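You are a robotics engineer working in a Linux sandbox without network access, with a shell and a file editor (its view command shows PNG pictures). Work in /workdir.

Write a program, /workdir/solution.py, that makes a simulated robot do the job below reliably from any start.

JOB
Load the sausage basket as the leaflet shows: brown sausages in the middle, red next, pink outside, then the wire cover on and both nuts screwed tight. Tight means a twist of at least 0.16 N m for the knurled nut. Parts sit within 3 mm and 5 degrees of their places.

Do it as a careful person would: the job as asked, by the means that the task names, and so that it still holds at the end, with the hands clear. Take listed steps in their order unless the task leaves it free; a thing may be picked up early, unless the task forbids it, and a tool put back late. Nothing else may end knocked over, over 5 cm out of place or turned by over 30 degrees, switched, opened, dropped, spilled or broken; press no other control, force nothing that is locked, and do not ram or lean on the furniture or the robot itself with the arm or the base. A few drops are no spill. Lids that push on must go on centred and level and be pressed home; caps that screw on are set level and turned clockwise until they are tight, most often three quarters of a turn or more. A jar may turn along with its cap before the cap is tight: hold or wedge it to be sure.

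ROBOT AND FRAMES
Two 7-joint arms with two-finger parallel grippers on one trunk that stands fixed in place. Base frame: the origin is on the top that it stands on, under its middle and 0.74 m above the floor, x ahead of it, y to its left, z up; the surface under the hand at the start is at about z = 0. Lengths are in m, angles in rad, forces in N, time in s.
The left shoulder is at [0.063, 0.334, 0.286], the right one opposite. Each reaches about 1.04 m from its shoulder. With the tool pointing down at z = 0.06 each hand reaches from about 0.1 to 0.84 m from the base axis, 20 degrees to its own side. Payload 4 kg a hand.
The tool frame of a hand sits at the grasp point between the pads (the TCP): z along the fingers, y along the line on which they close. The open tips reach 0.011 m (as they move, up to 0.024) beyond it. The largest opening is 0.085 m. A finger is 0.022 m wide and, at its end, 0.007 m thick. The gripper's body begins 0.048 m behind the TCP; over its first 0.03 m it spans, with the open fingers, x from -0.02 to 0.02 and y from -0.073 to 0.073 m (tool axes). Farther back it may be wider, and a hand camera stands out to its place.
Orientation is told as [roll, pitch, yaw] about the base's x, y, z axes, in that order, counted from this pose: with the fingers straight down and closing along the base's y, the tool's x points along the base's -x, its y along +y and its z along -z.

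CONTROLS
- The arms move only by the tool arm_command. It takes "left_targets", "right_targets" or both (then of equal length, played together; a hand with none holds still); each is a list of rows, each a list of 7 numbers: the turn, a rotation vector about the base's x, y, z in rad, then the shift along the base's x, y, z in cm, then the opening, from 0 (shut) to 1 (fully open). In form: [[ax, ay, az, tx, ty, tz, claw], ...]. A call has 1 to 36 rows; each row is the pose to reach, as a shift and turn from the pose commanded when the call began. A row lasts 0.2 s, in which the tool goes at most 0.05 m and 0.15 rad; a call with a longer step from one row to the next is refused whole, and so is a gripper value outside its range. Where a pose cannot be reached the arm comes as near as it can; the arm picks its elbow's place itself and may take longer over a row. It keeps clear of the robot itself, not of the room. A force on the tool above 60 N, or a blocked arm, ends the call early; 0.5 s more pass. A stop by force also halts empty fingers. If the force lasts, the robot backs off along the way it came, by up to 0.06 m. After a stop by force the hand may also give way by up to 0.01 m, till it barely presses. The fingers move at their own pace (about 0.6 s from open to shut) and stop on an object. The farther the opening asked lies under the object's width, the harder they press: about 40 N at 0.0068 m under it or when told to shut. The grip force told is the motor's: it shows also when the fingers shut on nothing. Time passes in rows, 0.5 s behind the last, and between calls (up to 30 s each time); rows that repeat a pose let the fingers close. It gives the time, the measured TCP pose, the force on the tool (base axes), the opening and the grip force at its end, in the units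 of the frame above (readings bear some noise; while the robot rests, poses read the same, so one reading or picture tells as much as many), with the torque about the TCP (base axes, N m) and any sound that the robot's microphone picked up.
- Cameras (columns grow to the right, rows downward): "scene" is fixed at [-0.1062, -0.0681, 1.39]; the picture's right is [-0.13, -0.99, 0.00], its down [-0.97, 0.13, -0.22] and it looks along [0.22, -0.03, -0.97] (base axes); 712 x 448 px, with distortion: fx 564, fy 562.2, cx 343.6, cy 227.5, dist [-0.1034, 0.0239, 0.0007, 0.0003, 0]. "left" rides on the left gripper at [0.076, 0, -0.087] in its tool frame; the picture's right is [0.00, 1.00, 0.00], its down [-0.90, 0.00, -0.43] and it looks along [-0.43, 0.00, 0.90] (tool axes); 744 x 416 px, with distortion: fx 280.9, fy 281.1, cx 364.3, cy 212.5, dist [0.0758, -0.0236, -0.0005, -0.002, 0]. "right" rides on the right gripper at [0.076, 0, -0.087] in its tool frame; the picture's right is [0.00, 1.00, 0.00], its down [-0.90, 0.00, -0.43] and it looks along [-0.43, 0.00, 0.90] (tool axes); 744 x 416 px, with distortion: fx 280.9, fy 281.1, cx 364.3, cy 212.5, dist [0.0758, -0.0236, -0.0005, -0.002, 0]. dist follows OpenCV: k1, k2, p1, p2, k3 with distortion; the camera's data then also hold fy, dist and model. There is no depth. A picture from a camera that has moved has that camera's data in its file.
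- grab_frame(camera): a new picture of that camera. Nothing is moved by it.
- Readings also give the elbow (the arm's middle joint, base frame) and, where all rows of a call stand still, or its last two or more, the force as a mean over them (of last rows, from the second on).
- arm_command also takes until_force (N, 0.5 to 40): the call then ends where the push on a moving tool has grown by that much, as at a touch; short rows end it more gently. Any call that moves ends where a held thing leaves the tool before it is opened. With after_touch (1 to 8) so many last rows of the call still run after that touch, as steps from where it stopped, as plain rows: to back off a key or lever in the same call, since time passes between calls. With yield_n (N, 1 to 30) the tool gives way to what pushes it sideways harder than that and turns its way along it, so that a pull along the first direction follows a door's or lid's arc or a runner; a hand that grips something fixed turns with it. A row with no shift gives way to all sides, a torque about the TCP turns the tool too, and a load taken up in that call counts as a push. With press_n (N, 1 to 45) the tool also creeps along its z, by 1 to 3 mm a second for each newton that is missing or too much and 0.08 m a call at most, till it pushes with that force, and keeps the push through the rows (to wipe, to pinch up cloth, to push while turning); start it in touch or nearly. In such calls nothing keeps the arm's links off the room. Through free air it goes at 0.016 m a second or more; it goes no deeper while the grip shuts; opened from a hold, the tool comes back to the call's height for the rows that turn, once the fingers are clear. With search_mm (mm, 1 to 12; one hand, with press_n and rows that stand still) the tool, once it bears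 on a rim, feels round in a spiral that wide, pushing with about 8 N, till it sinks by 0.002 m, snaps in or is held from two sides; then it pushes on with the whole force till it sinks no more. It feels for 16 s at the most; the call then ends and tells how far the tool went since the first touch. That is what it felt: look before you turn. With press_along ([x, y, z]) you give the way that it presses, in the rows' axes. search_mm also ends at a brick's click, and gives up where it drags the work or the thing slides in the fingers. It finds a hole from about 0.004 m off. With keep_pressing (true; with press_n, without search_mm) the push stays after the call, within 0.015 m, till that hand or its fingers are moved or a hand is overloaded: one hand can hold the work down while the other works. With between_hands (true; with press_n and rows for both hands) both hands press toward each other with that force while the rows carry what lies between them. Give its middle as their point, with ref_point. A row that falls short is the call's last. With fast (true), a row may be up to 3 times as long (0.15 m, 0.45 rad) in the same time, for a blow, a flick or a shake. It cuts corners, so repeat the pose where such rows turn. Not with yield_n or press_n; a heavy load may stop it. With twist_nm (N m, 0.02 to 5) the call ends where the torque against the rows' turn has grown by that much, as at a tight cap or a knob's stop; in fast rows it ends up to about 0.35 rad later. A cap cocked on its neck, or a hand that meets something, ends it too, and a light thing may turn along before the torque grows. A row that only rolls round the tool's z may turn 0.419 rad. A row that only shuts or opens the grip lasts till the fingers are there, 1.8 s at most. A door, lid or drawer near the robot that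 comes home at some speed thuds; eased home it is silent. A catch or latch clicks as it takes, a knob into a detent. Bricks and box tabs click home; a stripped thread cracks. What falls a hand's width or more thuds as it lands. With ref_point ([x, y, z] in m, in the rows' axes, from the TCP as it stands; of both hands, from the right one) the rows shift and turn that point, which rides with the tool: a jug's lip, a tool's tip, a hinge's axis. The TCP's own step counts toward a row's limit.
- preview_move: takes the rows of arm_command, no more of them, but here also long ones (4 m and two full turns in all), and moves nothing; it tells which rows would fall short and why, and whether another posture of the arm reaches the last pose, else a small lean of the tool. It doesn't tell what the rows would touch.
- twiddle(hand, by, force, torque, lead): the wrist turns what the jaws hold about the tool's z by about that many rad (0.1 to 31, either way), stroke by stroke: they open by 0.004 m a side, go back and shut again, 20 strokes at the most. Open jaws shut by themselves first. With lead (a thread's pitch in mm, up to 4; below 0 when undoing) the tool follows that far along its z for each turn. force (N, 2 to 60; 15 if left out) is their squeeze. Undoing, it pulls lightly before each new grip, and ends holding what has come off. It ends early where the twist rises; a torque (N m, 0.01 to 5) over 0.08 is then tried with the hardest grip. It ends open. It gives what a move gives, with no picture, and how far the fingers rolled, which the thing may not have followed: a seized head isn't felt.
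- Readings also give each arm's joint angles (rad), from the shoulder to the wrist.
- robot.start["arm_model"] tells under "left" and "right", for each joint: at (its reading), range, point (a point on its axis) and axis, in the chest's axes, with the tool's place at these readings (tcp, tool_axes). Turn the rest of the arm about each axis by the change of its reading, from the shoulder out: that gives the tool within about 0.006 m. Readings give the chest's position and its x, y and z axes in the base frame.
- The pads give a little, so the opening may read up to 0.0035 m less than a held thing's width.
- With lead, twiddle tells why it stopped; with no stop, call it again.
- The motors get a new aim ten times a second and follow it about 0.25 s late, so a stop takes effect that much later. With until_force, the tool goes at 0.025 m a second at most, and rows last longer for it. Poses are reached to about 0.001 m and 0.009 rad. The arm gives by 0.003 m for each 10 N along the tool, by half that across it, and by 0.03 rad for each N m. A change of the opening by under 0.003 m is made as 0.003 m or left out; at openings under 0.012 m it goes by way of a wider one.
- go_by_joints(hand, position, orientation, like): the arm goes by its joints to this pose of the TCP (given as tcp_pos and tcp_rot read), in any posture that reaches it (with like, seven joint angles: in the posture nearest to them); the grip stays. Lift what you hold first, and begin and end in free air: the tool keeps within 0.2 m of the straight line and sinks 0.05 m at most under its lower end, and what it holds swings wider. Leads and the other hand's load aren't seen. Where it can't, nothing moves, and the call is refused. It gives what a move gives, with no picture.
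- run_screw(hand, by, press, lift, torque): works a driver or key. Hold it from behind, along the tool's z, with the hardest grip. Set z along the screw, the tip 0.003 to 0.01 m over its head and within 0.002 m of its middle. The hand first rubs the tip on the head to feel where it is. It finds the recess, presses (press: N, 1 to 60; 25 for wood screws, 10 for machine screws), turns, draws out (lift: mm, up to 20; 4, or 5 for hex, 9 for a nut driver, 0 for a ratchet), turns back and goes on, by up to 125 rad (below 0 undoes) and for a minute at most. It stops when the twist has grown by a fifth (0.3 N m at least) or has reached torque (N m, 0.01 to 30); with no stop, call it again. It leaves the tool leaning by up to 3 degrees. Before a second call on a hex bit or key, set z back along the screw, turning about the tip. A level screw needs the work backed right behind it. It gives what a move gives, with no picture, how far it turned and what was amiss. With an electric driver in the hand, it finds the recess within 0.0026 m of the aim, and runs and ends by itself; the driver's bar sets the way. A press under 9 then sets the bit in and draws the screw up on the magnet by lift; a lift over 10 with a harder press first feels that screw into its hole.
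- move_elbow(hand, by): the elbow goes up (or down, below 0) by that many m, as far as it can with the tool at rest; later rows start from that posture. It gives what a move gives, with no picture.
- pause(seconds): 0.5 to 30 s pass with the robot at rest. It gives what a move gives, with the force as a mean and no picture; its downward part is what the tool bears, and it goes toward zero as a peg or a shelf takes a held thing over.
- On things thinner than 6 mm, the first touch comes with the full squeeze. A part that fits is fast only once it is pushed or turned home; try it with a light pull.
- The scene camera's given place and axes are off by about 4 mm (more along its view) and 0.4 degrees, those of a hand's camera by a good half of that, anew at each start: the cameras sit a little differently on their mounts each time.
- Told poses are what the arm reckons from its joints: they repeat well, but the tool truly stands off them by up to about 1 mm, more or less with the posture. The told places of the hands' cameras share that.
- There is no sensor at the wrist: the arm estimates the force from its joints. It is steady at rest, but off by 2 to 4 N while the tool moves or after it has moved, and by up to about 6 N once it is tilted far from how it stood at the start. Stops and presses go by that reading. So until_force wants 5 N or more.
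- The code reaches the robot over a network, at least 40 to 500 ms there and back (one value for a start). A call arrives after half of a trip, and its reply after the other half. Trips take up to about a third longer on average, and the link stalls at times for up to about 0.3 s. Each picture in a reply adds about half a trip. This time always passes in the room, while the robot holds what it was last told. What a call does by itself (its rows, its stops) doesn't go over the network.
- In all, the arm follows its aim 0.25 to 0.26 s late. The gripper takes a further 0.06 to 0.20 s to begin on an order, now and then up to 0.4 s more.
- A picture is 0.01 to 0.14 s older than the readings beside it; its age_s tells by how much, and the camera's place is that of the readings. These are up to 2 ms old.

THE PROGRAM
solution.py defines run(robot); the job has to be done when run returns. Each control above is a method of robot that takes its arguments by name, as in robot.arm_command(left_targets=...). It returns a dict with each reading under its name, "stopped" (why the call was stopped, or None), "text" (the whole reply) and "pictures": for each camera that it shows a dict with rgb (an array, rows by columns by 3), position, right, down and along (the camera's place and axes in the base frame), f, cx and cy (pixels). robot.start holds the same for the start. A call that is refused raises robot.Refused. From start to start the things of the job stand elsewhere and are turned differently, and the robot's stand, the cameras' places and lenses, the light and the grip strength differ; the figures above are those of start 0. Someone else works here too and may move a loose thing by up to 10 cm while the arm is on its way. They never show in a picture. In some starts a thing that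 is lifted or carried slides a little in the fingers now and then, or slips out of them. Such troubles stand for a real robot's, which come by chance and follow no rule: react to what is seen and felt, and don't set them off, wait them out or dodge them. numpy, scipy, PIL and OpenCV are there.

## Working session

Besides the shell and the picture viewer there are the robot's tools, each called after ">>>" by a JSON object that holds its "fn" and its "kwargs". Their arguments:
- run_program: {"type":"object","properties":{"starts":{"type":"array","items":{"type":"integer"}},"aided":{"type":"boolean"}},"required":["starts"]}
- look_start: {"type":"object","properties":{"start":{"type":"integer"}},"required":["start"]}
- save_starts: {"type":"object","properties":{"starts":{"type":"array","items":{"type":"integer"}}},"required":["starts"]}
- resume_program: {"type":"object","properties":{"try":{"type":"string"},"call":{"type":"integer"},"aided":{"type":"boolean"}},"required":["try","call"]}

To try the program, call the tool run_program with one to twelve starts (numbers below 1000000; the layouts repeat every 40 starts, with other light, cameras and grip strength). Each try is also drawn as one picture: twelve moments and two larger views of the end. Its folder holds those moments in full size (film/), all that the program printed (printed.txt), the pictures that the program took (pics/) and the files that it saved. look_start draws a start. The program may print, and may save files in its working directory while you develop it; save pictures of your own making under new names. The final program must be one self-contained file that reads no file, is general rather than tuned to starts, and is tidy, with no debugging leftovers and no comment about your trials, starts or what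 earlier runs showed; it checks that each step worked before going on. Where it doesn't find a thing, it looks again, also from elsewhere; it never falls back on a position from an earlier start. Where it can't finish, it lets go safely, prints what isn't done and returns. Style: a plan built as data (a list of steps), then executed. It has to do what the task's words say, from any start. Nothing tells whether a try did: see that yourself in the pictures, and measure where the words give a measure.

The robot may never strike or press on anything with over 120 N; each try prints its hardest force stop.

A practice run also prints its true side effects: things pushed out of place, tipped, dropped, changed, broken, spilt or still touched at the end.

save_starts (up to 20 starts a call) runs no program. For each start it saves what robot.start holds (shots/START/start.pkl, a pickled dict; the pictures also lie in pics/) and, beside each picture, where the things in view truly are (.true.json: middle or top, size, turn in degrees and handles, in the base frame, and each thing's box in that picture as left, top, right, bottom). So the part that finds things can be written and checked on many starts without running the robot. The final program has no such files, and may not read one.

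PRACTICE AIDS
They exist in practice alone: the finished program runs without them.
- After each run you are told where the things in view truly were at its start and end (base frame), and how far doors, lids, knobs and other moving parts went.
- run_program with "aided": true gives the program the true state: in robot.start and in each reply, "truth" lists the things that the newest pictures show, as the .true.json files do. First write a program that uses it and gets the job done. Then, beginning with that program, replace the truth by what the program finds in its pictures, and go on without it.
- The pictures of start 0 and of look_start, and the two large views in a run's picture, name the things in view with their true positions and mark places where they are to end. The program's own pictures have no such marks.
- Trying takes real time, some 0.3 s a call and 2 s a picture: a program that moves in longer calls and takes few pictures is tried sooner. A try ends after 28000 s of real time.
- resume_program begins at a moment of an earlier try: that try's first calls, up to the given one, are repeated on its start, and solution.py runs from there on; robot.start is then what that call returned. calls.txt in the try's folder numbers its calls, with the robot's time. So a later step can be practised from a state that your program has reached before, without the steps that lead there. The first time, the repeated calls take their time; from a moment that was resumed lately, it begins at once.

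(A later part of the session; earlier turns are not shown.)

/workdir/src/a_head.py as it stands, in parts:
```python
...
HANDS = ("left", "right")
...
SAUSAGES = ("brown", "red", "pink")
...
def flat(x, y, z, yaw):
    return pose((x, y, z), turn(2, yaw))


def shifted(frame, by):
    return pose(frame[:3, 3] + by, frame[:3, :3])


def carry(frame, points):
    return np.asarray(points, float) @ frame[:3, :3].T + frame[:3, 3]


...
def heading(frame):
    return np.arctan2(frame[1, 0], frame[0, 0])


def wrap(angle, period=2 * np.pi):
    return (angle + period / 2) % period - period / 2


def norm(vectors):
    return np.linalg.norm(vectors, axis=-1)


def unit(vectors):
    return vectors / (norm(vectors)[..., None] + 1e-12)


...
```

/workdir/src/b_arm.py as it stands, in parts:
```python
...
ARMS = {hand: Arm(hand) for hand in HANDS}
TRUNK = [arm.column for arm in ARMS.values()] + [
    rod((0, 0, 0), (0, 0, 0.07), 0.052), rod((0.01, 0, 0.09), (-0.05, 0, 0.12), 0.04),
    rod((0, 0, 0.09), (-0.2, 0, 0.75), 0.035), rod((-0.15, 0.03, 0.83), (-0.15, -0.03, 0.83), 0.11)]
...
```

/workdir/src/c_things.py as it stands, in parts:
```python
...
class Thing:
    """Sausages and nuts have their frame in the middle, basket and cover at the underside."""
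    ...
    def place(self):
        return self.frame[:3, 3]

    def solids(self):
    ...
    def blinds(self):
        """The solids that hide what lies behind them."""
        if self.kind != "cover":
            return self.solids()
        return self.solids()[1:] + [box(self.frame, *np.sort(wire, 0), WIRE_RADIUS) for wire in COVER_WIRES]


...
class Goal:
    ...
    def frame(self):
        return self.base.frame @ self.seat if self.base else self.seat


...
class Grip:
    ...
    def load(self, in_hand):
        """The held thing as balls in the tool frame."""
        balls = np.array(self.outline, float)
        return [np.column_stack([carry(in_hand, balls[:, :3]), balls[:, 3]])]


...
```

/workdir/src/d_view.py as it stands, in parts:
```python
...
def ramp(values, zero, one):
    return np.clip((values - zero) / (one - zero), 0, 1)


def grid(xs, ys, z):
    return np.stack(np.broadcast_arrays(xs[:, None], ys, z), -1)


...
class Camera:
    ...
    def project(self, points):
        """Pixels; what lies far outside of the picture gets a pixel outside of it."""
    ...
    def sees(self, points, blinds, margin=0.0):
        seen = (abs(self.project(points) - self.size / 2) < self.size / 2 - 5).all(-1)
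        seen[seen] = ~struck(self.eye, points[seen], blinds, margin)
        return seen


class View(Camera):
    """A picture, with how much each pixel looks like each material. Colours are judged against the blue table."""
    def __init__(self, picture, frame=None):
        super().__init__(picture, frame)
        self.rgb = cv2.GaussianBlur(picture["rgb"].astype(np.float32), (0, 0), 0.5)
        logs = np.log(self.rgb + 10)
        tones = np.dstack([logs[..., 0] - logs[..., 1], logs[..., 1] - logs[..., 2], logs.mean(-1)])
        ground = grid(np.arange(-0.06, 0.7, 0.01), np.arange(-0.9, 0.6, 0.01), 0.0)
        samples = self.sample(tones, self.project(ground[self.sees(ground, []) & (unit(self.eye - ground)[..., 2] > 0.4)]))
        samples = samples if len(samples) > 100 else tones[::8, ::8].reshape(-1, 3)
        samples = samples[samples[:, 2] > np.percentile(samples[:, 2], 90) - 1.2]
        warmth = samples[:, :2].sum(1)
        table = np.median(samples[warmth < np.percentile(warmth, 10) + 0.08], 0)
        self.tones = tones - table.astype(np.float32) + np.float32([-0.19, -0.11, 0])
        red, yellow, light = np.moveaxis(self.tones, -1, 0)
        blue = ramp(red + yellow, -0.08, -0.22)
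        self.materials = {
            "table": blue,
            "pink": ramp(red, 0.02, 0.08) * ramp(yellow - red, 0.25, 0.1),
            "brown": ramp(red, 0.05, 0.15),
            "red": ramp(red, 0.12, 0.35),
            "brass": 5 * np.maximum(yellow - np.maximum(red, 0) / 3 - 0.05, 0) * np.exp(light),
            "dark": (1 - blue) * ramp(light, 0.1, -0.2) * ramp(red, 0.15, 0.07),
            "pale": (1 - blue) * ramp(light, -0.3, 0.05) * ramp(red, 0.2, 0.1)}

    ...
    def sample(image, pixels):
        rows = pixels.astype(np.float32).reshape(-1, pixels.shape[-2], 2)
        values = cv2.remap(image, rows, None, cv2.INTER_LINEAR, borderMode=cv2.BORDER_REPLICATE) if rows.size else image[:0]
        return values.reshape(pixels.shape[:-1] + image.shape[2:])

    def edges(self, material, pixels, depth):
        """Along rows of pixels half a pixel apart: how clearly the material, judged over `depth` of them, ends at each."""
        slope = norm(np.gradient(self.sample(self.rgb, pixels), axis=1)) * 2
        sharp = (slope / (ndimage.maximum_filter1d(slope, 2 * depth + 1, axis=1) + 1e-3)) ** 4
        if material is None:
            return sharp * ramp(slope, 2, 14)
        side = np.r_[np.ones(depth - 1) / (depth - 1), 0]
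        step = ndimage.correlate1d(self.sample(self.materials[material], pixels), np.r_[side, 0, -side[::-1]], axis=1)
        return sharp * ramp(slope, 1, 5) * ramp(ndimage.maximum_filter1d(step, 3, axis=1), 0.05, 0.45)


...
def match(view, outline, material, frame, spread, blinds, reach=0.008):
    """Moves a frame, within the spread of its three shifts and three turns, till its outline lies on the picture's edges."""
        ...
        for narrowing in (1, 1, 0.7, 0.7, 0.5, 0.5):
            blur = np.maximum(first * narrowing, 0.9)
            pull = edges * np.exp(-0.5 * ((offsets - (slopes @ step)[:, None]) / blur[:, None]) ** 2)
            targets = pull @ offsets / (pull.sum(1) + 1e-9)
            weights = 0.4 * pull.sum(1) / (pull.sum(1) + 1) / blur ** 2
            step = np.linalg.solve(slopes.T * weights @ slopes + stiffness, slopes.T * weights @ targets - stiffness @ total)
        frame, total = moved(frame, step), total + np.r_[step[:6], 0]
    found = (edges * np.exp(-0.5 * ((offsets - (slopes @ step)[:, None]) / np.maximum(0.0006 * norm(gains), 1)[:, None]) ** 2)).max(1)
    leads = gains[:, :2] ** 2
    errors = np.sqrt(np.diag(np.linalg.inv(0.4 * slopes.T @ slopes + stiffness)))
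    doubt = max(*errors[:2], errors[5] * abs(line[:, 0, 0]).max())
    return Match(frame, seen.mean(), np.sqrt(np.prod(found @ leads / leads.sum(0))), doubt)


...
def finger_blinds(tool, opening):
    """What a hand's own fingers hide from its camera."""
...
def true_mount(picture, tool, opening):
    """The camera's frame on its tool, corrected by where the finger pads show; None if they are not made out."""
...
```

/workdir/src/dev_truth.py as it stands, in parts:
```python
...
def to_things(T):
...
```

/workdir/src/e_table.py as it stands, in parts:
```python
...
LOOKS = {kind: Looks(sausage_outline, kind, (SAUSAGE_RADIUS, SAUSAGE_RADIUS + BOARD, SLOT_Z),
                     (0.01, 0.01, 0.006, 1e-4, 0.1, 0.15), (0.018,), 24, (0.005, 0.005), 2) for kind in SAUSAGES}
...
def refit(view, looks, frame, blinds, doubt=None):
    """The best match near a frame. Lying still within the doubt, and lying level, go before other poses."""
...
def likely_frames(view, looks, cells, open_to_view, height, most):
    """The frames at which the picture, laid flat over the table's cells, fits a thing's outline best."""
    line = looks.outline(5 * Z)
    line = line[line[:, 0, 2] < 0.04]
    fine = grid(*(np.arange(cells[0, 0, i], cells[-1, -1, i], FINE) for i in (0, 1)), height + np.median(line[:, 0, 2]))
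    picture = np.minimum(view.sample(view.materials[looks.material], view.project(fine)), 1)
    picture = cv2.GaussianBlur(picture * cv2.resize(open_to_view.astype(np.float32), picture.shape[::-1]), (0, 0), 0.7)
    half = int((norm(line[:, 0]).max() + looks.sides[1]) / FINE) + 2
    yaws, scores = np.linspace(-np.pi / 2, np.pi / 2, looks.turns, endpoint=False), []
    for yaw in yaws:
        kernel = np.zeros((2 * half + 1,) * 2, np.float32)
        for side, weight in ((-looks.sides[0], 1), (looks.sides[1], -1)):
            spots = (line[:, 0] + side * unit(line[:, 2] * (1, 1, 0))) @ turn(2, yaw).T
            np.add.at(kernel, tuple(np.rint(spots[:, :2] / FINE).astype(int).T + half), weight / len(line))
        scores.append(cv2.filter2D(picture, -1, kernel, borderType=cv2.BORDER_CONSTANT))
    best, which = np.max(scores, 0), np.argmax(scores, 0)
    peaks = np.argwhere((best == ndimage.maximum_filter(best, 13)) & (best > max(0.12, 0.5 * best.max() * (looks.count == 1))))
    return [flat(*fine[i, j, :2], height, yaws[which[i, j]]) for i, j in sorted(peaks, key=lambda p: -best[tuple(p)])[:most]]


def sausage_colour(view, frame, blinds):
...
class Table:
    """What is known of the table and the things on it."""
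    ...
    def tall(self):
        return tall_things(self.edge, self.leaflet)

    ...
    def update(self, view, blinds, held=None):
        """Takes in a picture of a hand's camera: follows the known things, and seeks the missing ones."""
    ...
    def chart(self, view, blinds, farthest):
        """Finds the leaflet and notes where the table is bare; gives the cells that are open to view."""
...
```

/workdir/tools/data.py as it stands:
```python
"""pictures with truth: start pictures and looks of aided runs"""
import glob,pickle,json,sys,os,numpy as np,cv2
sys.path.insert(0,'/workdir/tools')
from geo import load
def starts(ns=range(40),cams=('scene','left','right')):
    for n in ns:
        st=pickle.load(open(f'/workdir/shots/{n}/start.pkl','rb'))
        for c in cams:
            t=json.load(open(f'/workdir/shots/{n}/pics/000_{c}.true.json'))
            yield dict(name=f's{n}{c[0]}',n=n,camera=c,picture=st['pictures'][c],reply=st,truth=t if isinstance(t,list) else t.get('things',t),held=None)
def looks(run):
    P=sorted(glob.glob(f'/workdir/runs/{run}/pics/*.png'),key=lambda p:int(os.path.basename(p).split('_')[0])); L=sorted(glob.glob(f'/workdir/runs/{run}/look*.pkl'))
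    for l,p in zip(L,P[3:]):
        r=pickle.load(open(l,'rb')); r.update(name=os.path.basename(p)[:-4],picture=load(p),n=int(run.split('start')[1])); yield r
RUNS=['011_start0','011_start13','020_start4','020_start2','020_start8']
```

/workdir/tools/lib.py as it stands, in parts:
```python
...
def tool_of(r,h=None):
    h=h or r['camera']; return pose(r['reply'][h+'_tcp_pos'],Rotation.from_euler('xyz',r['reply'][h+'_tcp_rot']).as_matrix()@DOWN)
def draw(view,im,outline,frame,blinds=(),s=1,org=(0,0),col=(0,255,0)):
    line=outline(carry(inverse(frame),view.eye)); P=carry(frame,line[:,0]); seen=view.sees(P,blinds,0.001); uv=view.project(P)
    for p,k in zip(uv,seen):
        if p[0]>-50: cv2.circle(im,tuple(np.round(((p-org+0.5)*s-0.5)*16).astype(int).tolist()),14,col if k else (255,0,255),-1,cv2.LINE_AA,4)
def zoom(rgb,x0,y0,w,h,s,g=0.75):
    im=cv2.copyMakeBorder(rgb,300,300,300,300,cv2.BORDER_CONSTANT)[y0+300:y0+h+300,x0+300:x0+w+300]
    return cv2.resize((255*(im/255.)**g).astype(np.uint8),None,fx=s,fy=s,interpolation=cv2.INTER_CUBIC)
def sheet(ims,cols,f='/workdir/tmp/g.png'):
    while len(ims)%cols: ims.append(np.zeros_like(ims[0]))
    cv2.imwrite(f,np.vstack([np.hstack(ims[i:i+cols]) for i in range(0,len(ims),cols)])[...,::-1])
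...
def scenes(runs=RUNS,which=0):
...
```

View /workdir/start0/pics/000_scene.png

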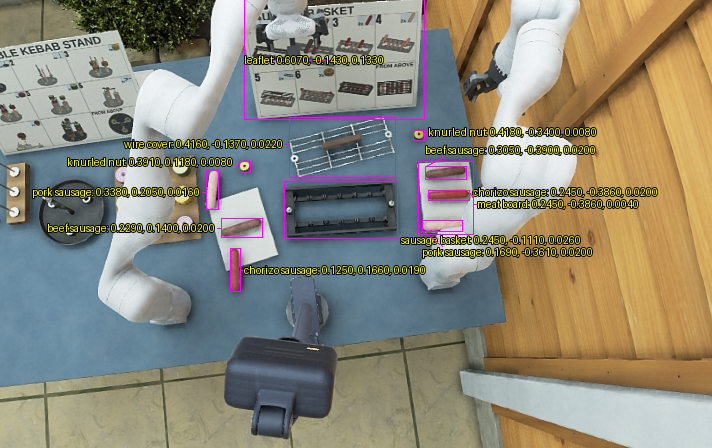

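```bash
cd /workdir && export OMP_NUM_THREADS=1 && cat > tmp/det.py <<'E'
exec(open('/workdir/tools/lib.py').read())
def blinds_of(r,h):
    return finger_blinds(tool_of(r,h),r['reply'][h+'_opening'])+TRUNK+[s for a in HANDS for s in ARMS[a].solids(np.array(r['reply'][a+'_joint angles']))[:2 if a==h else 5]]
def cmp(T,truth):
    out=[]
    for t in T.things:
        c=[u for u in truth if (u.kind==t.kind or u.kind in SAUSAGES and t.kind in SAUSAGES)]
        u=min(c,key=lambda u:norm(u.place-t.place),default=None)
        if u is None or norm(u.place-t.place)>0.012: out.append(f'FALSE-{t.kind}{t.place}' )
        else:
            e=norm((u.place-t.place)[:2])*1000; a=abs(np.degrees(wrap(heading(u.frame)-heading(t.frame),np.pi)))*(t.kind!='nut')
            out.append(f"{t.kind[:2]}{'' if u.kind==t.kind else '!='+u.kind}"+(f'({e:.0f},{a:.0f}°/{t.doubt*1000:.0f})' if e>3 or a>2.5 else ''))
    return ' '.join(out)
if __name__=='__main__':
  for n in map(int,sys.argv[1:]):
    R=list(starts([n])); T=Table(View(R[0]['picture'])); t0=time.time(); truth=[]
    for r in R: truth+=[u for u in to_things(r['truth'])[0] if not any(norm(u.place-w.place)<1e-3 for w in truth)]
    for r in R[1:]:
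        h=r['camera']; M=true_mount(r['picture'],tool_of(r),r['reply'][h+'_opening']); v=View(r['picture'],tool_of(r)@M)
        T.update(v,blinds_of(r,h))
    print(n,f'{time.time()-t0:.1f}s','leaf' if T.leaflet is not None else '-',cmp(T,truth),flush=True)
E
(python tmp/det.py $(seq 0 19) > tmp/r1.txt 2>&1 &  python tmp/det.py $(seq 20 39) > tmp/r2.txt 2>&1; wait); cat tmp/r1.txt tmp/r2.txt
```

```text
0 4.2s leaf co nu ba br re
1 4.1s leaf co nu ba br nu
2 4.1s leaf co ba br br nu(4,0°/2)
3 4.4s leaf co re nu ba br
4 5.5s leaf co ba br(5,0°/2) re(4,0°/2) pi nu(7,0°/2)
5 4.0s leaf co ba br re pi(4,0°/2) nu(3,0°/2) nu
6 4.1s leaf co ba nu br re FALSE-pink[0.3  0.19 0.03] nu
7 4.0s leaf co ba br re(4,4°/3) re pi(2,3°/2) nu
8 4.1s leaf co pi nu nu
9 4.4s leaf co ba br pi br
10 3.9s leaf co ba br re re pi(6,0°/2) nu nu
11 6.1s leaf co pi nu ba br nu
12 3.9s leaf co ba br pi FALSE-pink[0.36 0.12 0.01] re
13 5.9s - co pi FALSE-nut[ 0.45 -0.2   0.05] ba br re pi FALSE-nut[ 0.41 -0.74  0.02]
14 5.0s leaf co pi(4,0°/1) nu nu
15 7.2s - FALSE-nut[ 0.45 -0.11  0.03] co(3,0°/3) ba br pi(4,0°/2) FALSE-nut[ 0.37 -0.6   0.02]
16 4.4s leaf co nu br nu
17 4.0s leaf co ba br br pi(2,6°/2) nu
18 5.3s leaf co pi nu
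19 4.5s leaf co ba FALSE-brown[0.43 0.04 0.02] pi br
20 4.0s leaf co pi nu nu br re
21 4.0s leaf co pi nu nu ba br re
22 4.7s leaf co br pi(3,7°/3) br nu
23 3.5s leaf co ba FALSE-brown[0.42 0.14 0.02] br pi nu nu
24 4.7s leaf co br re pi
25 6.8s leaf co ba br br(8,0°/3) FALSE-pink[ 0.43 -0.28  0.03] nu nu
26 4.5s leaf co pi nu re nu
27 4.3s leaf co nu br re nu
28 3.9s leaf co pi(4,0°/2) nu(4,0°/2) nu
29 5.6s leaf co ba br(3,0°/2) re(4,0°/2) pi nu(3,0°/4)
30 6.1s leaf co br pi ba re nu nu
31 6.5s leaf co br pi(4,0°/2) nu ba nu
32 6.7s leaf co ba br nu
33 6.2s leaf co FALSE-pink[0.46 0.07 0.03] nu nu
34 4.6s leaf co ba br pi nu re
35 5.1s leaf co nu ba br re pi FALSE-pink[ 0.26 -0.77  0.02] nu(5,0°/2)
36 4.3s leaf co ba(3,1°/2) br pi nu nu
37 3.4s leaf co ba br FALSE-brown[0.42 0.14 0.03] pi nu nu
38 4.5s leaf co ba(3,0°/2) pi(5,1°/2) nu br re nu(4,0°/2)
39 5.2s leaf co ba pi nu br re
```

```bash
cd /workdir && export OMP_NUM_THREADS=1 && cat > tmp/det2.py <<'E'
exec(open('/workdir/tmp/det.py').read().split("if __name__")[0])
ims=[]
for n in map(int,sys.argv[1:]):
    R=list(starts([n])); T=Table(View(R[0]['picture'])); truth=[]; old=[]
    for r in R: truth+=[u for u in to_things(r['truth'])[0]]
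    for r in R[1:]:
        h=r['camera']; M=true_mount(r['picture'],tool_of(r),r['reply'][h+'_opening']); v=View(r['picture'],tool_of(r)@M)
        T.update(v,blinds_of(r,h))
        for t in T.things:
            if t in old: continue
            old.append(t)
            if min([norm(u.place-t.place) for u in truth if u.kind==t.kind]+[1])>0.006:
                p=v.project(t.place[None])[0].astype(int); org=p-(45,35); im=zoom(r['picture']['rgb'],*org,90,70,4); draw(v,im,LOOKS[t.kind].outline,t.frame,blinds_of(r,h),4,org)
                m=refit(v,LOOKS[t.kind],t.frame,blinds_of(r,h))
                cv2.putText(im,f'{n} {t.kind} {m.agreement:.2f} {m.share:.2f} d{norm(t.place-v.eye):.2f}',(4,16),0,0.55,(255,255,0),1); ims.append(im)
sheet(ims,4)
E
python tmp/det2.py 4 6 12 13 15 19 23 25 33 35 37
```

```text
(no output)
```

View /workdir/tmp/g.png

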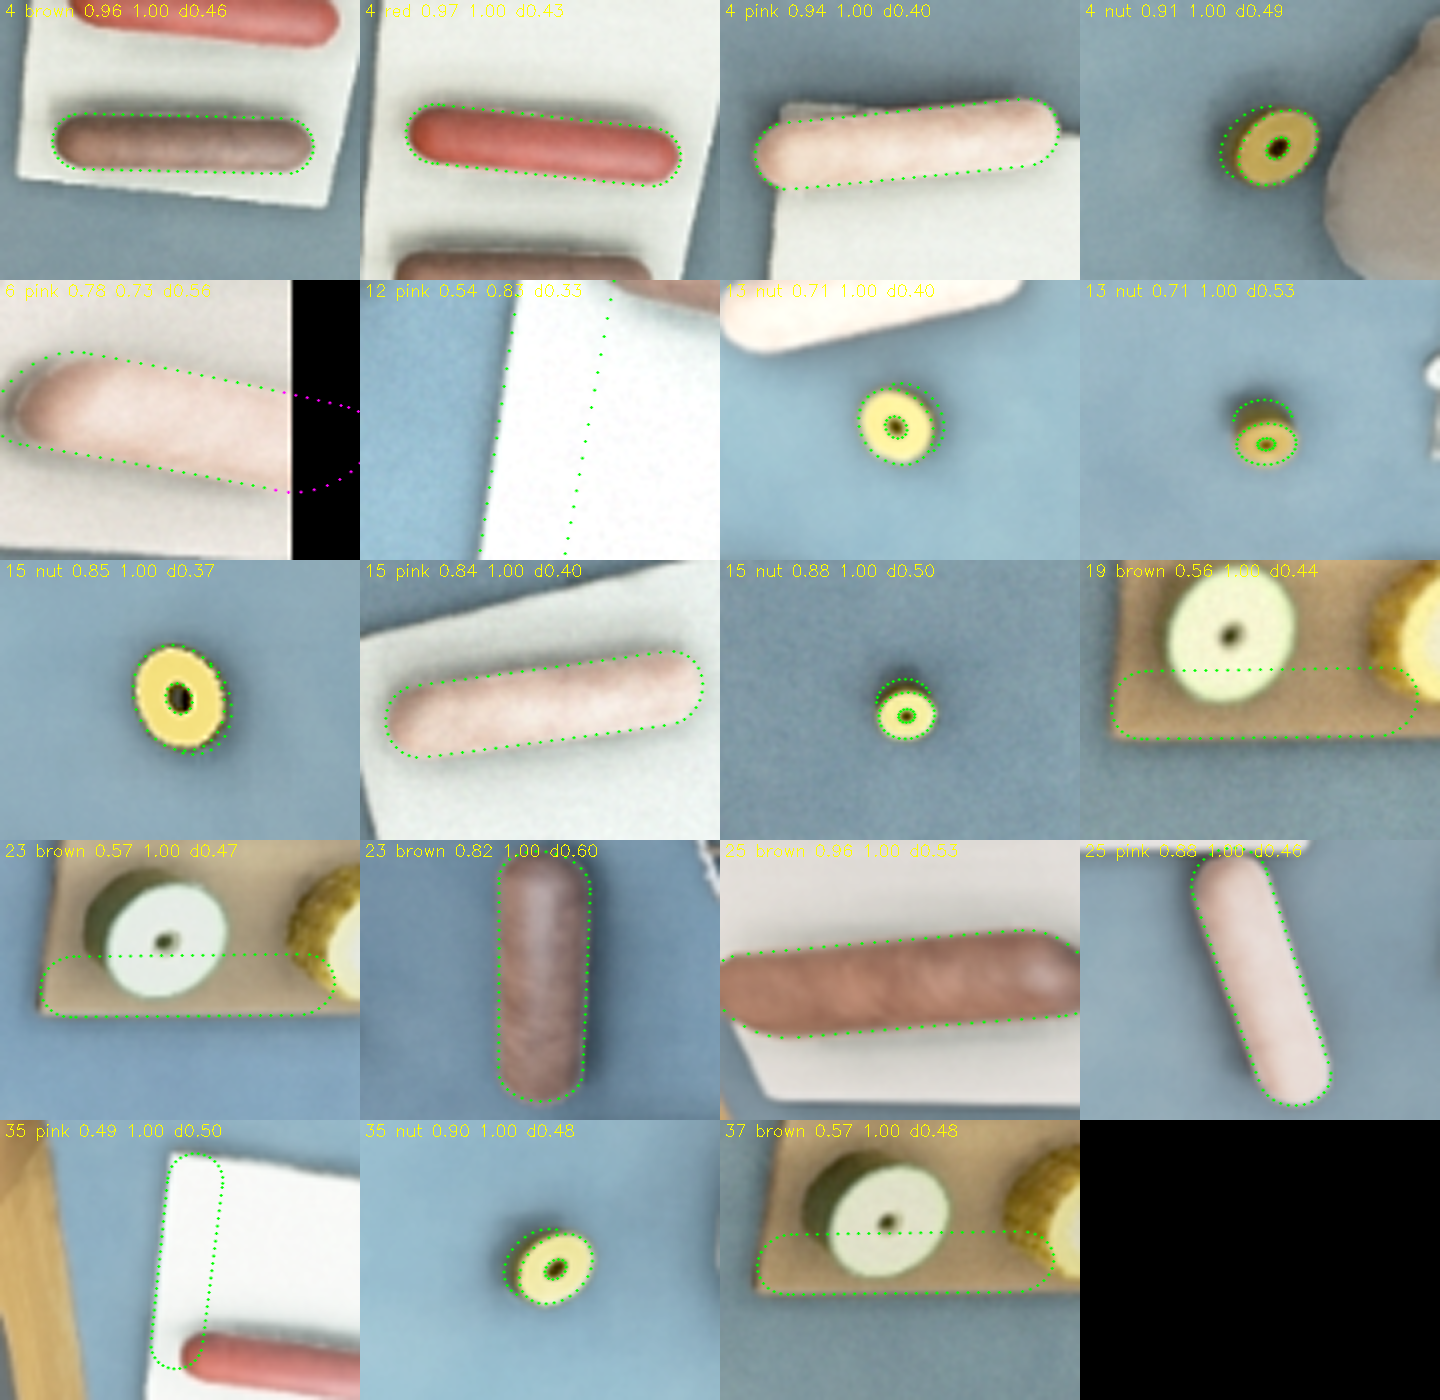

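```bash
cd /workdir && export OMP_NUM_THREADS=1 && cat > tmp/det3.py <<'E'
exec(open('/workdir/tmp/det.py').read().split("if __name__")[0])
out=[]
for n in map(int,sys.argv[1:]):
    R=list(starts([n])); T=Table(View(R[0]['picture']))
    for r in R[1:]:
        h=r['camera']; M=true_mount(r['picture'],tool_of(r),r['reply'][h+'_opening']); v=View(r['picture'],tool_of(r)@M); bl=blinds_of(r,h)
        truth=to_things(r['truth'])[0]
        for t in truth:
            if t.kind in('basket','cover') or t.tilt>2: continue
            L=LOOKS[t.kind]; b=bl+[s for u in truth if u is not t for s in u.blinds()]; row=[]
            for dz in(-0.008,0,0.008,0.016,0.03):
                s=t.place-v.eye; f=shifted(t.frame,s*dz/s[2])
                m=match(v,L.outline,L.material,f,np.minimum(L.spread,(1,1,1e-4,.005,.005,1)),b,0.008); row.append(m.agreement)
                if dz==0: m0=m
            fr=match(v,L.outline,L.material,t.frame,np.r_[L.spread[:2],0.03,L.spread[3:]],b,0.008)
            if m0.share>0.9: out.append((n,t.kind,norm(t.place-v.eye),row,(fr.frame[2,3]-t.place[2])*1000,norm((m0.frame[:3,3]-t.place)[:2])*1000, np.median(v.sample(v.tones,v.project(carry(t.frame,grid(np.linspace(-0.04, 0.04, 15), np.array([-0.005, 0, 0.005]), 0.0).reshape(-1,3)))),0)))
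pickle.dump(out,open(f'/workdir/tmp/d3_{sys.argv[1]}.pkl','wb'))
E
(python tmp/det3.py $(seq 0 19) &  python tmp/det3.py $(seq 20 39); wait); python - <<'E'
import pickle,numpy as np
np.set_printoptions(precision=2,suppress=True,linewidth=200)
O=pickle.load(open('/workdir/tmp/d3_0.pkl','rb'))+pickle.load(open('/workdir/tmp/d3_20.pkl','rb'))
for k in('nut','pink','red','brown'):
    o=[x for x in O if x[1]==k and x[2]<0.62]; A=np.array([x[3] for x in o]); print(k,len(o),'agree med',np.median(A,0),'min',np.sort(A[:,1])[:6],'free dz pct',np.percentile([x[4] for x in o],[0,10,50,90,100]),'xy',np.percentile([x[5] for x in o],[50,90,100]))
    if k!='nut':
        C=np.array([x[6] for x in o]); print('   red',np.percentile(C[:,0],[0,5,50,95,100]),'yel',np.percentile(C[:,1],[0,5,50,95,100]),'light',np.percentile(C[:,2],[0,5,50,95,100]),'l-1.5r',np.percentile(C[:,2]-1.5*C[:,0],[0,5,50,95,100]))
for x in O:
    if x[3][1]<0.65 and x[2]<0.62: print(x[0],x[1],round(x[2],2),np.array(x[3]),round(x[4]))
E
```

```text
nut 79 agree med [0.9  0.89 0.87 0.84 0.76] min [0.28 0.29 0.51 0.6  0.6  0.63] free dz pct [-15.58 -11.44  -4.75  -0.28   1.28] xy [1.09 3.03 4.86]
pink 27 agree med [0.82 0.9  0.88 0.8  0.63] min [0.59 0.66 0.67 0.71 0.72 0.74] free dz pct [-0.04  0.49  2.54 13.   16.4 ] xy [1.17 3.1  4.25]
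   red [-0.01  0.05  0.12  0.14  0.14] yel [-0.01  0.01  0.04  0.06  0.07] light [0.33 0.4  0.5  0.57 0.58] l-1.5r [0.21 0.26 0.34 0.41 0.53]
red 25 agree med [0.9  0.94 0.89 0.73 0.62] min [0.75 0.85 0.9  0.91 0.91 0.92] free dz pct [-6.4  -4.71 -1.16  0.27  2.01] xy [1.4  3.08 6.32]
   red [0.56 0.57 0.67 0.88 0.93] yel [0.04 0.05 0.06 0.25 0.27] light [-0.39 -0.34 -0.09  0.    0.08] l-1.5r [-1.78 -1.65 -1.08 -0.87 -0.83]
brown 36 agree med [0.88 0.95 0.91 0.72 0.62] min [0.73 0.77 0.79 0.83 0.85 0.85] free dz pct [-4.08 -3.33 -1.17  0.14  3.91] xy [1.23 2.26 4.82]
   red [0.21 0.22 0.26 0.34 0.36] yel [0.06 0.08 0.09 0.17 0.2 ] light [-0.26 -0.18 -0.05  0.05  0.07] l-1.5r [-0.8  -0.68 -0.44 -0.3  -0.27]
0 nut 0.43 [0.63 0.63 0.62 0.62 0.62] -7
5 nut 0.4 [0.63 0.63 0.63 0.61 0.58] -6
12 nut 0.43 [0.49 0.51 0.49 0.48 0.47] -2
14 pink 0.34 [0.53 0.59 0.7  0.69 0.54] 11
14 nut 0.6 [0.3  0.28 0.27 0.27 0.26] -1
21 nut 0.42 [0.6  0.6  0.6  0.59 0.58] -4
32 nut 0.41 [0.6  0.6  0.58 0.59 0.58] -6
38 nut 0.61 [0.31 0.29 0.29 0.27 0.23] -2
```

```bash
cd /workdir && export OMP_NUM_THREADS=1 && cat > tmp/det4.py <<'E'
exec(open('/workdir/tmp/det.py').read().split("if __name__")[0])
ims=[]
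for n in map(int,sys.argv[1:]):
    R=list(starts([n]))
    for r in R[1:]:
        h=r['camera']; M=true_mount(r['picture'],tool_of(r),r['reply'][h+'_opening']); v=View(r['picture'],tool_of(r)@M); bl=blinds_of(r,h)
        truth=to_things(r['truth'])[0]
        for t in truth:
            if t.kind not in('nut','pink') or norm(t.place-v.eye)>0.62: continue
            L=LOOKS[t.kind]; b=bl+[s for u in truth if u is not t for s in u.blinds()]
            m=match(v,L.outline,L.material,t.frame,np.minimum(L.spread,(1,1,1e-4,.005,.005,1)),b,0.008)
            if m.share>0.9 and m.agreement<0.72:
                p=v.project(t.place[None])[0].astype(int); w=20 if t.kind=='nut' else 50; s=200//(2*w); org=p-(w,w); im=zoom(r['picture']['rgb'],*org,2*w,2*w,s); draw(v,im,L.outline,m.frame,b,s,org)
                mat=(np.minimum(v.materials[L.material],1)*255).astype(np.uint8); im2=zoom(np.dstack([mat]*3),*org,2*w,2*w,s,1)
                cv2.putText(im,f'{n} {m.agreement:.2f} d{norm(t.place-v.eye):.2f}',(4,16),0,0.55,(255,0,0),1); ims+=[im,im2]
sheet(ims,6)
E
python tmp/det4.py 0 5 12 13 14 15 21 32 38 35 6
```

```text
(no output)
```

View /workdir/tmp/g.png

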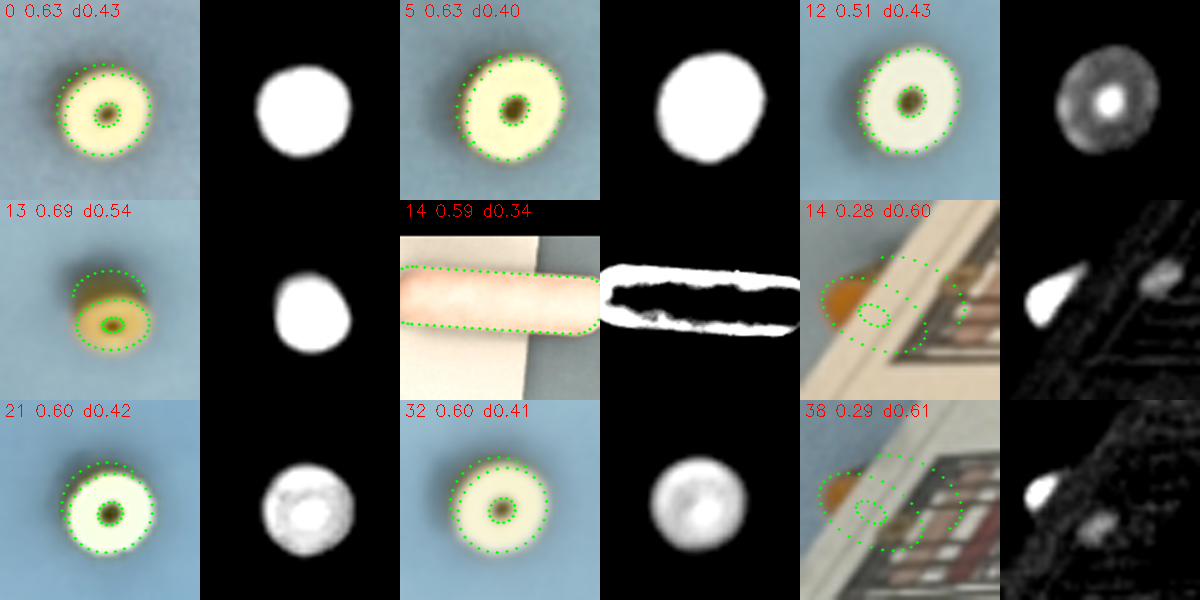

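```bash
cd /workdir && export OMP_NUM_THREADS=1 && python - <<'E'
import re
p='src/d_view.py'; s=open(p).read()
s=s.replace('''            "brass": 5 * np.maximum(yellow - np.maximum(red, 0) / 3 - 0.05, 0) * np.exp(light),
''','''            "brass": np.dstack([5 * np.maximum(yellow - np.maximum(red, 0) / 3 - 0.05, 0) * np.exp(light),
                                2 * light * ramp(yellow - np.maximum(red, 0), -0.02, 0.04) * (1 - blue)]),
''')
s=s.replace('''        step = ndimage.correlate1d(self.sample(self.materials[material], pixels), np.r_[side, 0, -side[::-1]], axis=1)
''','''        signs = np.atleast_3d(self.sample(self.materials[material], pixels))
        step = ndimage.correlate1d(signs, np.r_[side, 0, -side[::-1]], axis=1).max(-1)
''')
s=s.replace('''    leads = gains[:, :2] ** 2
''','''    sides = np.maximum(unit(gains[:, :2]) @ [[1, -1, 0, 0], [0, 0, 1, -1]], 0) ** 2
    agreement = np.prod((found @ sides + found.mean()) / (sides.sum(0) + 1)) ** 0.25
''').replace("np.sqrt(np.prod(found @ leads / leads.sum(0))), doubt)","agreement, doubt)")
open(p,'w').write(s)
p='src/e_table.py'; s=open(p).read()
s=s.replace("picture = np.minimum(view.sample(view.materials[looks.material], view.project(fine)), 1)","picture = np.minimum(np.atleast_3d(view.sample(view.materials[looks.material], view.project(fine)))[..., 0], 1)")
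open(p,'w').write(s)
E
cat > tmp/cand.py <<'E'
# agreement of true and false candidates
exec(open('/workdir/tmp/det.py').read().split("if __name__")[0])
from fence import edge as true_edge
def views(part):
    for n in range(part,40,2):
        for r in list(starts([n]))[1:]:
            h=r['camera']; M=true_mount(r['picture'],tool_of(r),r['reply'][h+'_opening']); yield r,View(r['picture'],tool_of(r)@M)
    for i,(r,v,T,things) in enumerate(scenes()):
        if i%6==part: r['name']=r['run'][4:]+':'+r['name']; yield r,v
out=[]; SC={}
for r,v in views(int(sys.argv[1])):
    n=r['n']; h=r['camera']
    if n not in SC: SC[n]=View(next(starts([n]))['picture'])
    T=Table(SC[n]); truth,leaf=to_things(r['truth']); leaf=[l for l in leaf if l[1,3]<T.edge+.8]
    T.leaflet=leaf[0] if leaf else flat(0.52,T.edge+.35,0,0); bl=blinds_of(r,h); op=T.chart(v,bl,0.62)
    if not op.any(): continue
    for kind in('pink','nut','cover','basket'):
        L=LOOKS[kind]; C=likely_frames(v,L,T.cells,op,L.planes[0],6*L.count)
        mine=[u for u in truth if u.kind==kind or kind=='pink' and u.kind in SAUSAGES]; got=[]
        for rank,c in enumerate(C):
            k=kind if kind!='pink' else sausage_colour(v,c,bl)
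            if not k: continue
            m=refit(v,LOOKS[k],c,bl+(Thing(k,c).blinds()[:1] if k=='cover' else []))
            if m.share<(0.7 if L.count==2 else 0.35): continue
            ray=unit(m.frame[:3,3]-v.eye); u=min(mine,key=lambda u:norm(np.cross(u.place-v.eye,ray)),default=None)
            ok=u is not None and norm(np.cross(u.place-v.eye,ray))<0.006 and (kind=='nut' or abs(wrap(heading(u.frame)-heading(m.frame),np.pi))<0.2)
            handle=any(w.kind=='cover' and norm(np.cross(carry(w.frame,0.035*Z)-v.eye,ray))<0.012 for w in truth) and k=='brown'
            if ok: got.append(u)
            p=v.project(m.frame[None,:3,3])[0].astype(int); w=int(np.clip({'nut':.03,'pink':.075}.get(kind,.17)*281/norm(m.frame[:3,3]-v.eye),10,290)); org=p-(w,w)
            try:
                im=cv2.resize(zoom(r['picture']['rgb'],*org,2*w,2*w,1),(170,170)); draw(v,im,LOOKS[k].outline,m.frame,bl,170/(2*w),org)
            except Exception: im=np.zeros((170,170,3),np.uint8)
            out.append(dict(name=r['name'],kind=kind,k=k,ok=ok,handle=handle,true=u.kind if ok else None,a=m.agreement,share=m.share,doubt=m.doubt,rank=rank,im=im,z=u.place[2] if ok else 0,err=norm(u.place-m.frame[:3,3]) if ok else 0))
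        for u in mine:
            if u not in got and norm(u.place-v.eye)<0.5 and u.place[2]<0.03 and v.sees(carry(u.frame,LOOKS[u.kind].outline(5*Z)[:,0]),bl+T.tall()).mean()>0.85: out.append(dict(name=r['name'],kind=kind,missed=u.kind))
pickle.dump(out,open(f'/workdir/tmp/cand{sys.argv[1]}.pkl','wb'))
E
cat > tmp/cand_show.py <<'E'
exec(open('/workdir/tools/lib.py').read())
O=pickle.load(open('/workdir/tmp/cand0.pkl','rb'))+pickle.load(open('/workdir/tmp/cand1.pkl','rb')); ims=[]
for kind in('pink','nut','cover','basket'):
    print(kind,'missed',[(o['name'],o['missed']) for o in O if o['kind']==kind and 'missed' in o][:14])
    o=[x for x in O if x['kind']==kind and 'a' in x]; T=sorted([x for x in o if x['ok'] and x['z']<0.03],key=lambda x:x['a']); F=sorted([x for x in o if not x['ok'] and not x['handle']],key=lambda x:-x['a'])
    print('  true',len(T),np.percentile([x['a'] for x in T],[0,5,10,25,50]),'rank',np.bincount([x['rank'] for x in T]),'err',np.percentile([x['err']*1000 for x in T],[50,90,100]),'false',len(F),np.array([x['a'] for x in F[:10]]),'wrong colour',[(x['name'],x['k'],x['true']) for x in T if x['k']!=x['true']])
    print('  handle',np.array(sorted([x['a'] for x in o if x['handle']])[-5:]))
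    for x in T[:4]+F[:4]:
        im=x['im'].copy(); cv2.putText(im,f"{x['a']:.2f} {x['k']}",(2,14),0,0.5,(255,0,0),2); cv2.putText(im,x['name'][:18],(2,164),0,0.45,(255,0,0),1); ims.append(im)
sheet(ims,8)
E
time (python tmp/cand.py 0 &  python tmp/cand.py 1; wait); python tmp/cand_show.py
```

```text
pink missed [('start0:211_left', 'red'), ('start0:211_left', 'brown'), ('start13:090_right', 'pink'), ('start13:190_right', 'brown'), ('start13:190_right', 'brown'), ('start4:174_left', 'pink'), ('start4:208_right', 'pink'), ('start4:208_right', 'red'), ('start4:208_right', 'brown'), ('start4:208_right', 'brown'), ('start4:208_right', 'pink'), ('start0:186_left', 'pink'), ('start13:063_right', 'pink'), ('start13:135_right', 'red')]
  true 266 [0.25 0.53 0.63 0.77 0.87] rank [94 63 48 25  8  7  6  6  5  1  2  1] err [ 1.6   7.77 24.81] false 1016 [0.54 0.54 0.51 0.49 0.48 0.48 0.47 0.47 0.47 0.46] wrong colour [('start4:243_right', 'brown', 'red'), ('start13:227_right', 'brown', 'pink'), ('start4:103_left', 'brown', 'pink'), ('start4:070_right', 'brown', 'pink'), ('start8:084_right', 'brown', 'pink'), ('start0:236_left', 'brown', 'pink'), ('start4:059_right', 'brown', 'pink'), ('start13:019_right', 'brown', 'pink'), ('start13:019_right', 'brown', 'pink')]
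  handle [0.82 0.83 0.83 0.83 0.89]
nut missed [('start13:190_right', 'nut'), ('start4:026_right', 'nut'), ('start0:035_right', 'nut'), ('start4:029_right', 'nut'), ('start4:243_right', 'nut')]
  true 111 [0.36 0.83 0.85 0.88 0.92] rank [93 17  0  0  0  0  0  0  0  0  1] err [ 1.46  4.19 14.53] false 753 [0.61 0.58 0.58 0.55 0.53 0.53 0.52 0.52 0.51 0.48] wrong colour []
  handle []
cover missed []
  true 88 [0.7  0.77 0.79 0.82 0.88] rank [87  1] err [1.16 2.25 3.65] false 258 [0.69 0.62 0.61 0.6  0.59 0.59 0.58 0.58 0.54 0.53] wrong colour []
  handle []
basket missed [('start4:208_right', 'basket')]
  true 81 [0.21 0.46 0.52 0.65 0.71] rank [76  5] err [1.7  2.95 4.63] false 404 [0.56 0.56 0.52 0.51 0.51 0.51 0.49 0.47 0.46 0.44] wrong colour []
  handle []
real	3m17.820s
user	6m18.779s
sys	0m9.596s
```

View /workdir/tmp/g.png

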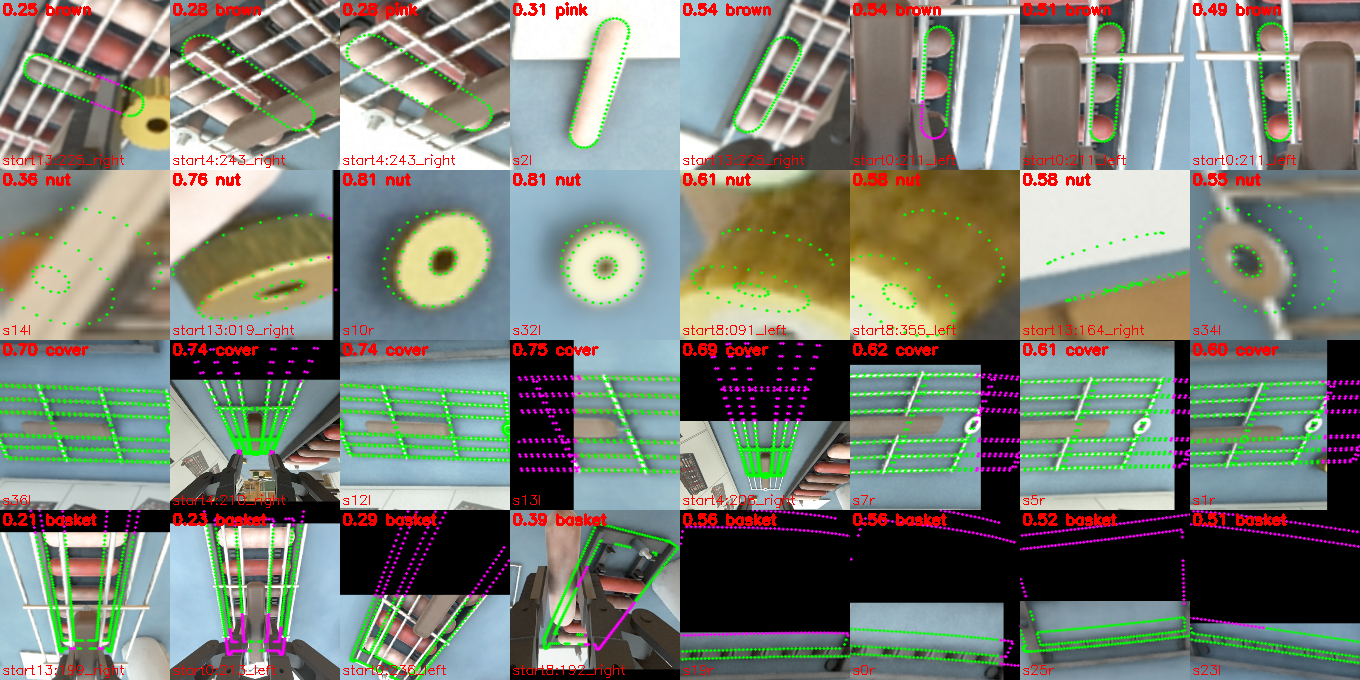

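```bash
cd /workdir && export OMP_NUM_THREADS=1 && cat > tmp/col2.py <<'E'
exec(open('/workdir/tmp/det.py').read().split("if __name__")[0])
rows=[];ims=[]
def crop(r,v,t,txt):
    p=v.project(t.place[None])[0].astype(int); w=int(np.clip(.07*281/norm(t.place-v.eye),10,290)); org=p-(w,w)
    im=cv2.resize(zoom(r['picture']['rgb'],*org,2*w,2*w,1,1),(220,220)); cv2.putText(im,txt,(2,14),0,0.45,(255,0,0),1)
    mat=(np.minimum(v.materials[t.kind],1)*255).astype(np.uint8); return [im,cv2.resize(zoom(np.dstack([mat]*3),*org,2*w,2*w,1,1),(220,220))]
def allviews():
    for n in range(40):
        for r in list(starts([n]))[1:]:
            v=View(r['picture']); things=to_things(r['truth'])[0]; r['run']=''
            for t in things: t.bl=blinds_of(r,r['camera'])+[s for u in things if u is not t for s in u.blinds()]; t.held=False
            yield r,v,None,things
    yield from scenes()
for r,v,T,things in allviews():
    if any(u.kind=='cover' and u.place[2]>0.02 for u in things): continue
    for t in things:
        if t.kind not in SAUSAGES or norm(t.place-v.eye)>0.62: continue
        spots = carry(t.frame, grid(np.linspace(-0.04, 0.04, 15), np.array([-0.005, 0, 0.005]), 0.0).reshape(-1, 3)); spots=spots[v.sees(spots,t.bl)]
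        if len(spots)<23: continue
        c=np.median(v.sample(v.tones,v.project(spots)),0); rows.append((t.kind,t.held,norm(t.place-v.eye),*c))
        if t.kind=='pink' and (c[0]<0.045 or c[2]-1.5*c[0]<0.0) or t.kind=='brown' and (c[2]-1.5*c[0]>-0.15 or c[0]>0.42) or t.kind=='red' and c[0]<0.46: ims+=crop(r,v,t,f"{r['run'][4:]}{r['name']} {c}")
for k in SAUSAGES:
    for held in(False,True):
        C=np.array([x[3:] for x in rows if x[0]==k and x[1]==held]); q=[0,2,50,98,100]; print(k,held,len(C),'red',np.percentile(C[:,0],q),'light',np.percentile(C[:,2],q),'l-1.5r',np.percentile(C[:,2]-1.5*C[:,0],q))
print(len(ims)//2); sheet(ims[:30],6)
E
python tmp/col2.py
```

```text
brown False 225 red [0.19 0.21 0.28 0.37 0.39] light [-0.57 -0.44 -0.12  0.07  0.13] l-1.5r [-1.15 -0.96 -0.54 -0.27 -0.21]
brown True 16 red [0.18 0.18 0.24 0.28 0.29] light [-0.49 -0.48 -0.37 -0.2  -0.19] l-1.5r [-0.85 -0.85 -0.74 -0.49 -0.49]
red False 195 red [0.53 0.57 0.74 0.94 0.95] light [-0.61 -0.56 -0.22  0.03  0.08] l-1.5r [-1.89 -1.85 -1.33 -0.85 -0.81]
red True 16 red [0.42 0.42 0.65 0.73 0.73] light [-0.51 -0.51 -0.45 -0.33 -0.32] l-1.5r [-1.55 -1.55 -1.42 -0.99 -0.96]
pink False 182 red [-0.01  0.    0.13  0.23  0.25] light [0.02 0.2  0.44 0.59 0.62] l-1.5r [-0.36 -0.12  0.26  0.46  0.52]
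pink True 17 red [0.16 0.16 0.19 0.21 0.21] light [0.08 0.09 0.19 0.25 0.25] l-1.5r [-0.21 -0.21 -0.09 -0.01  0.01]
38
```

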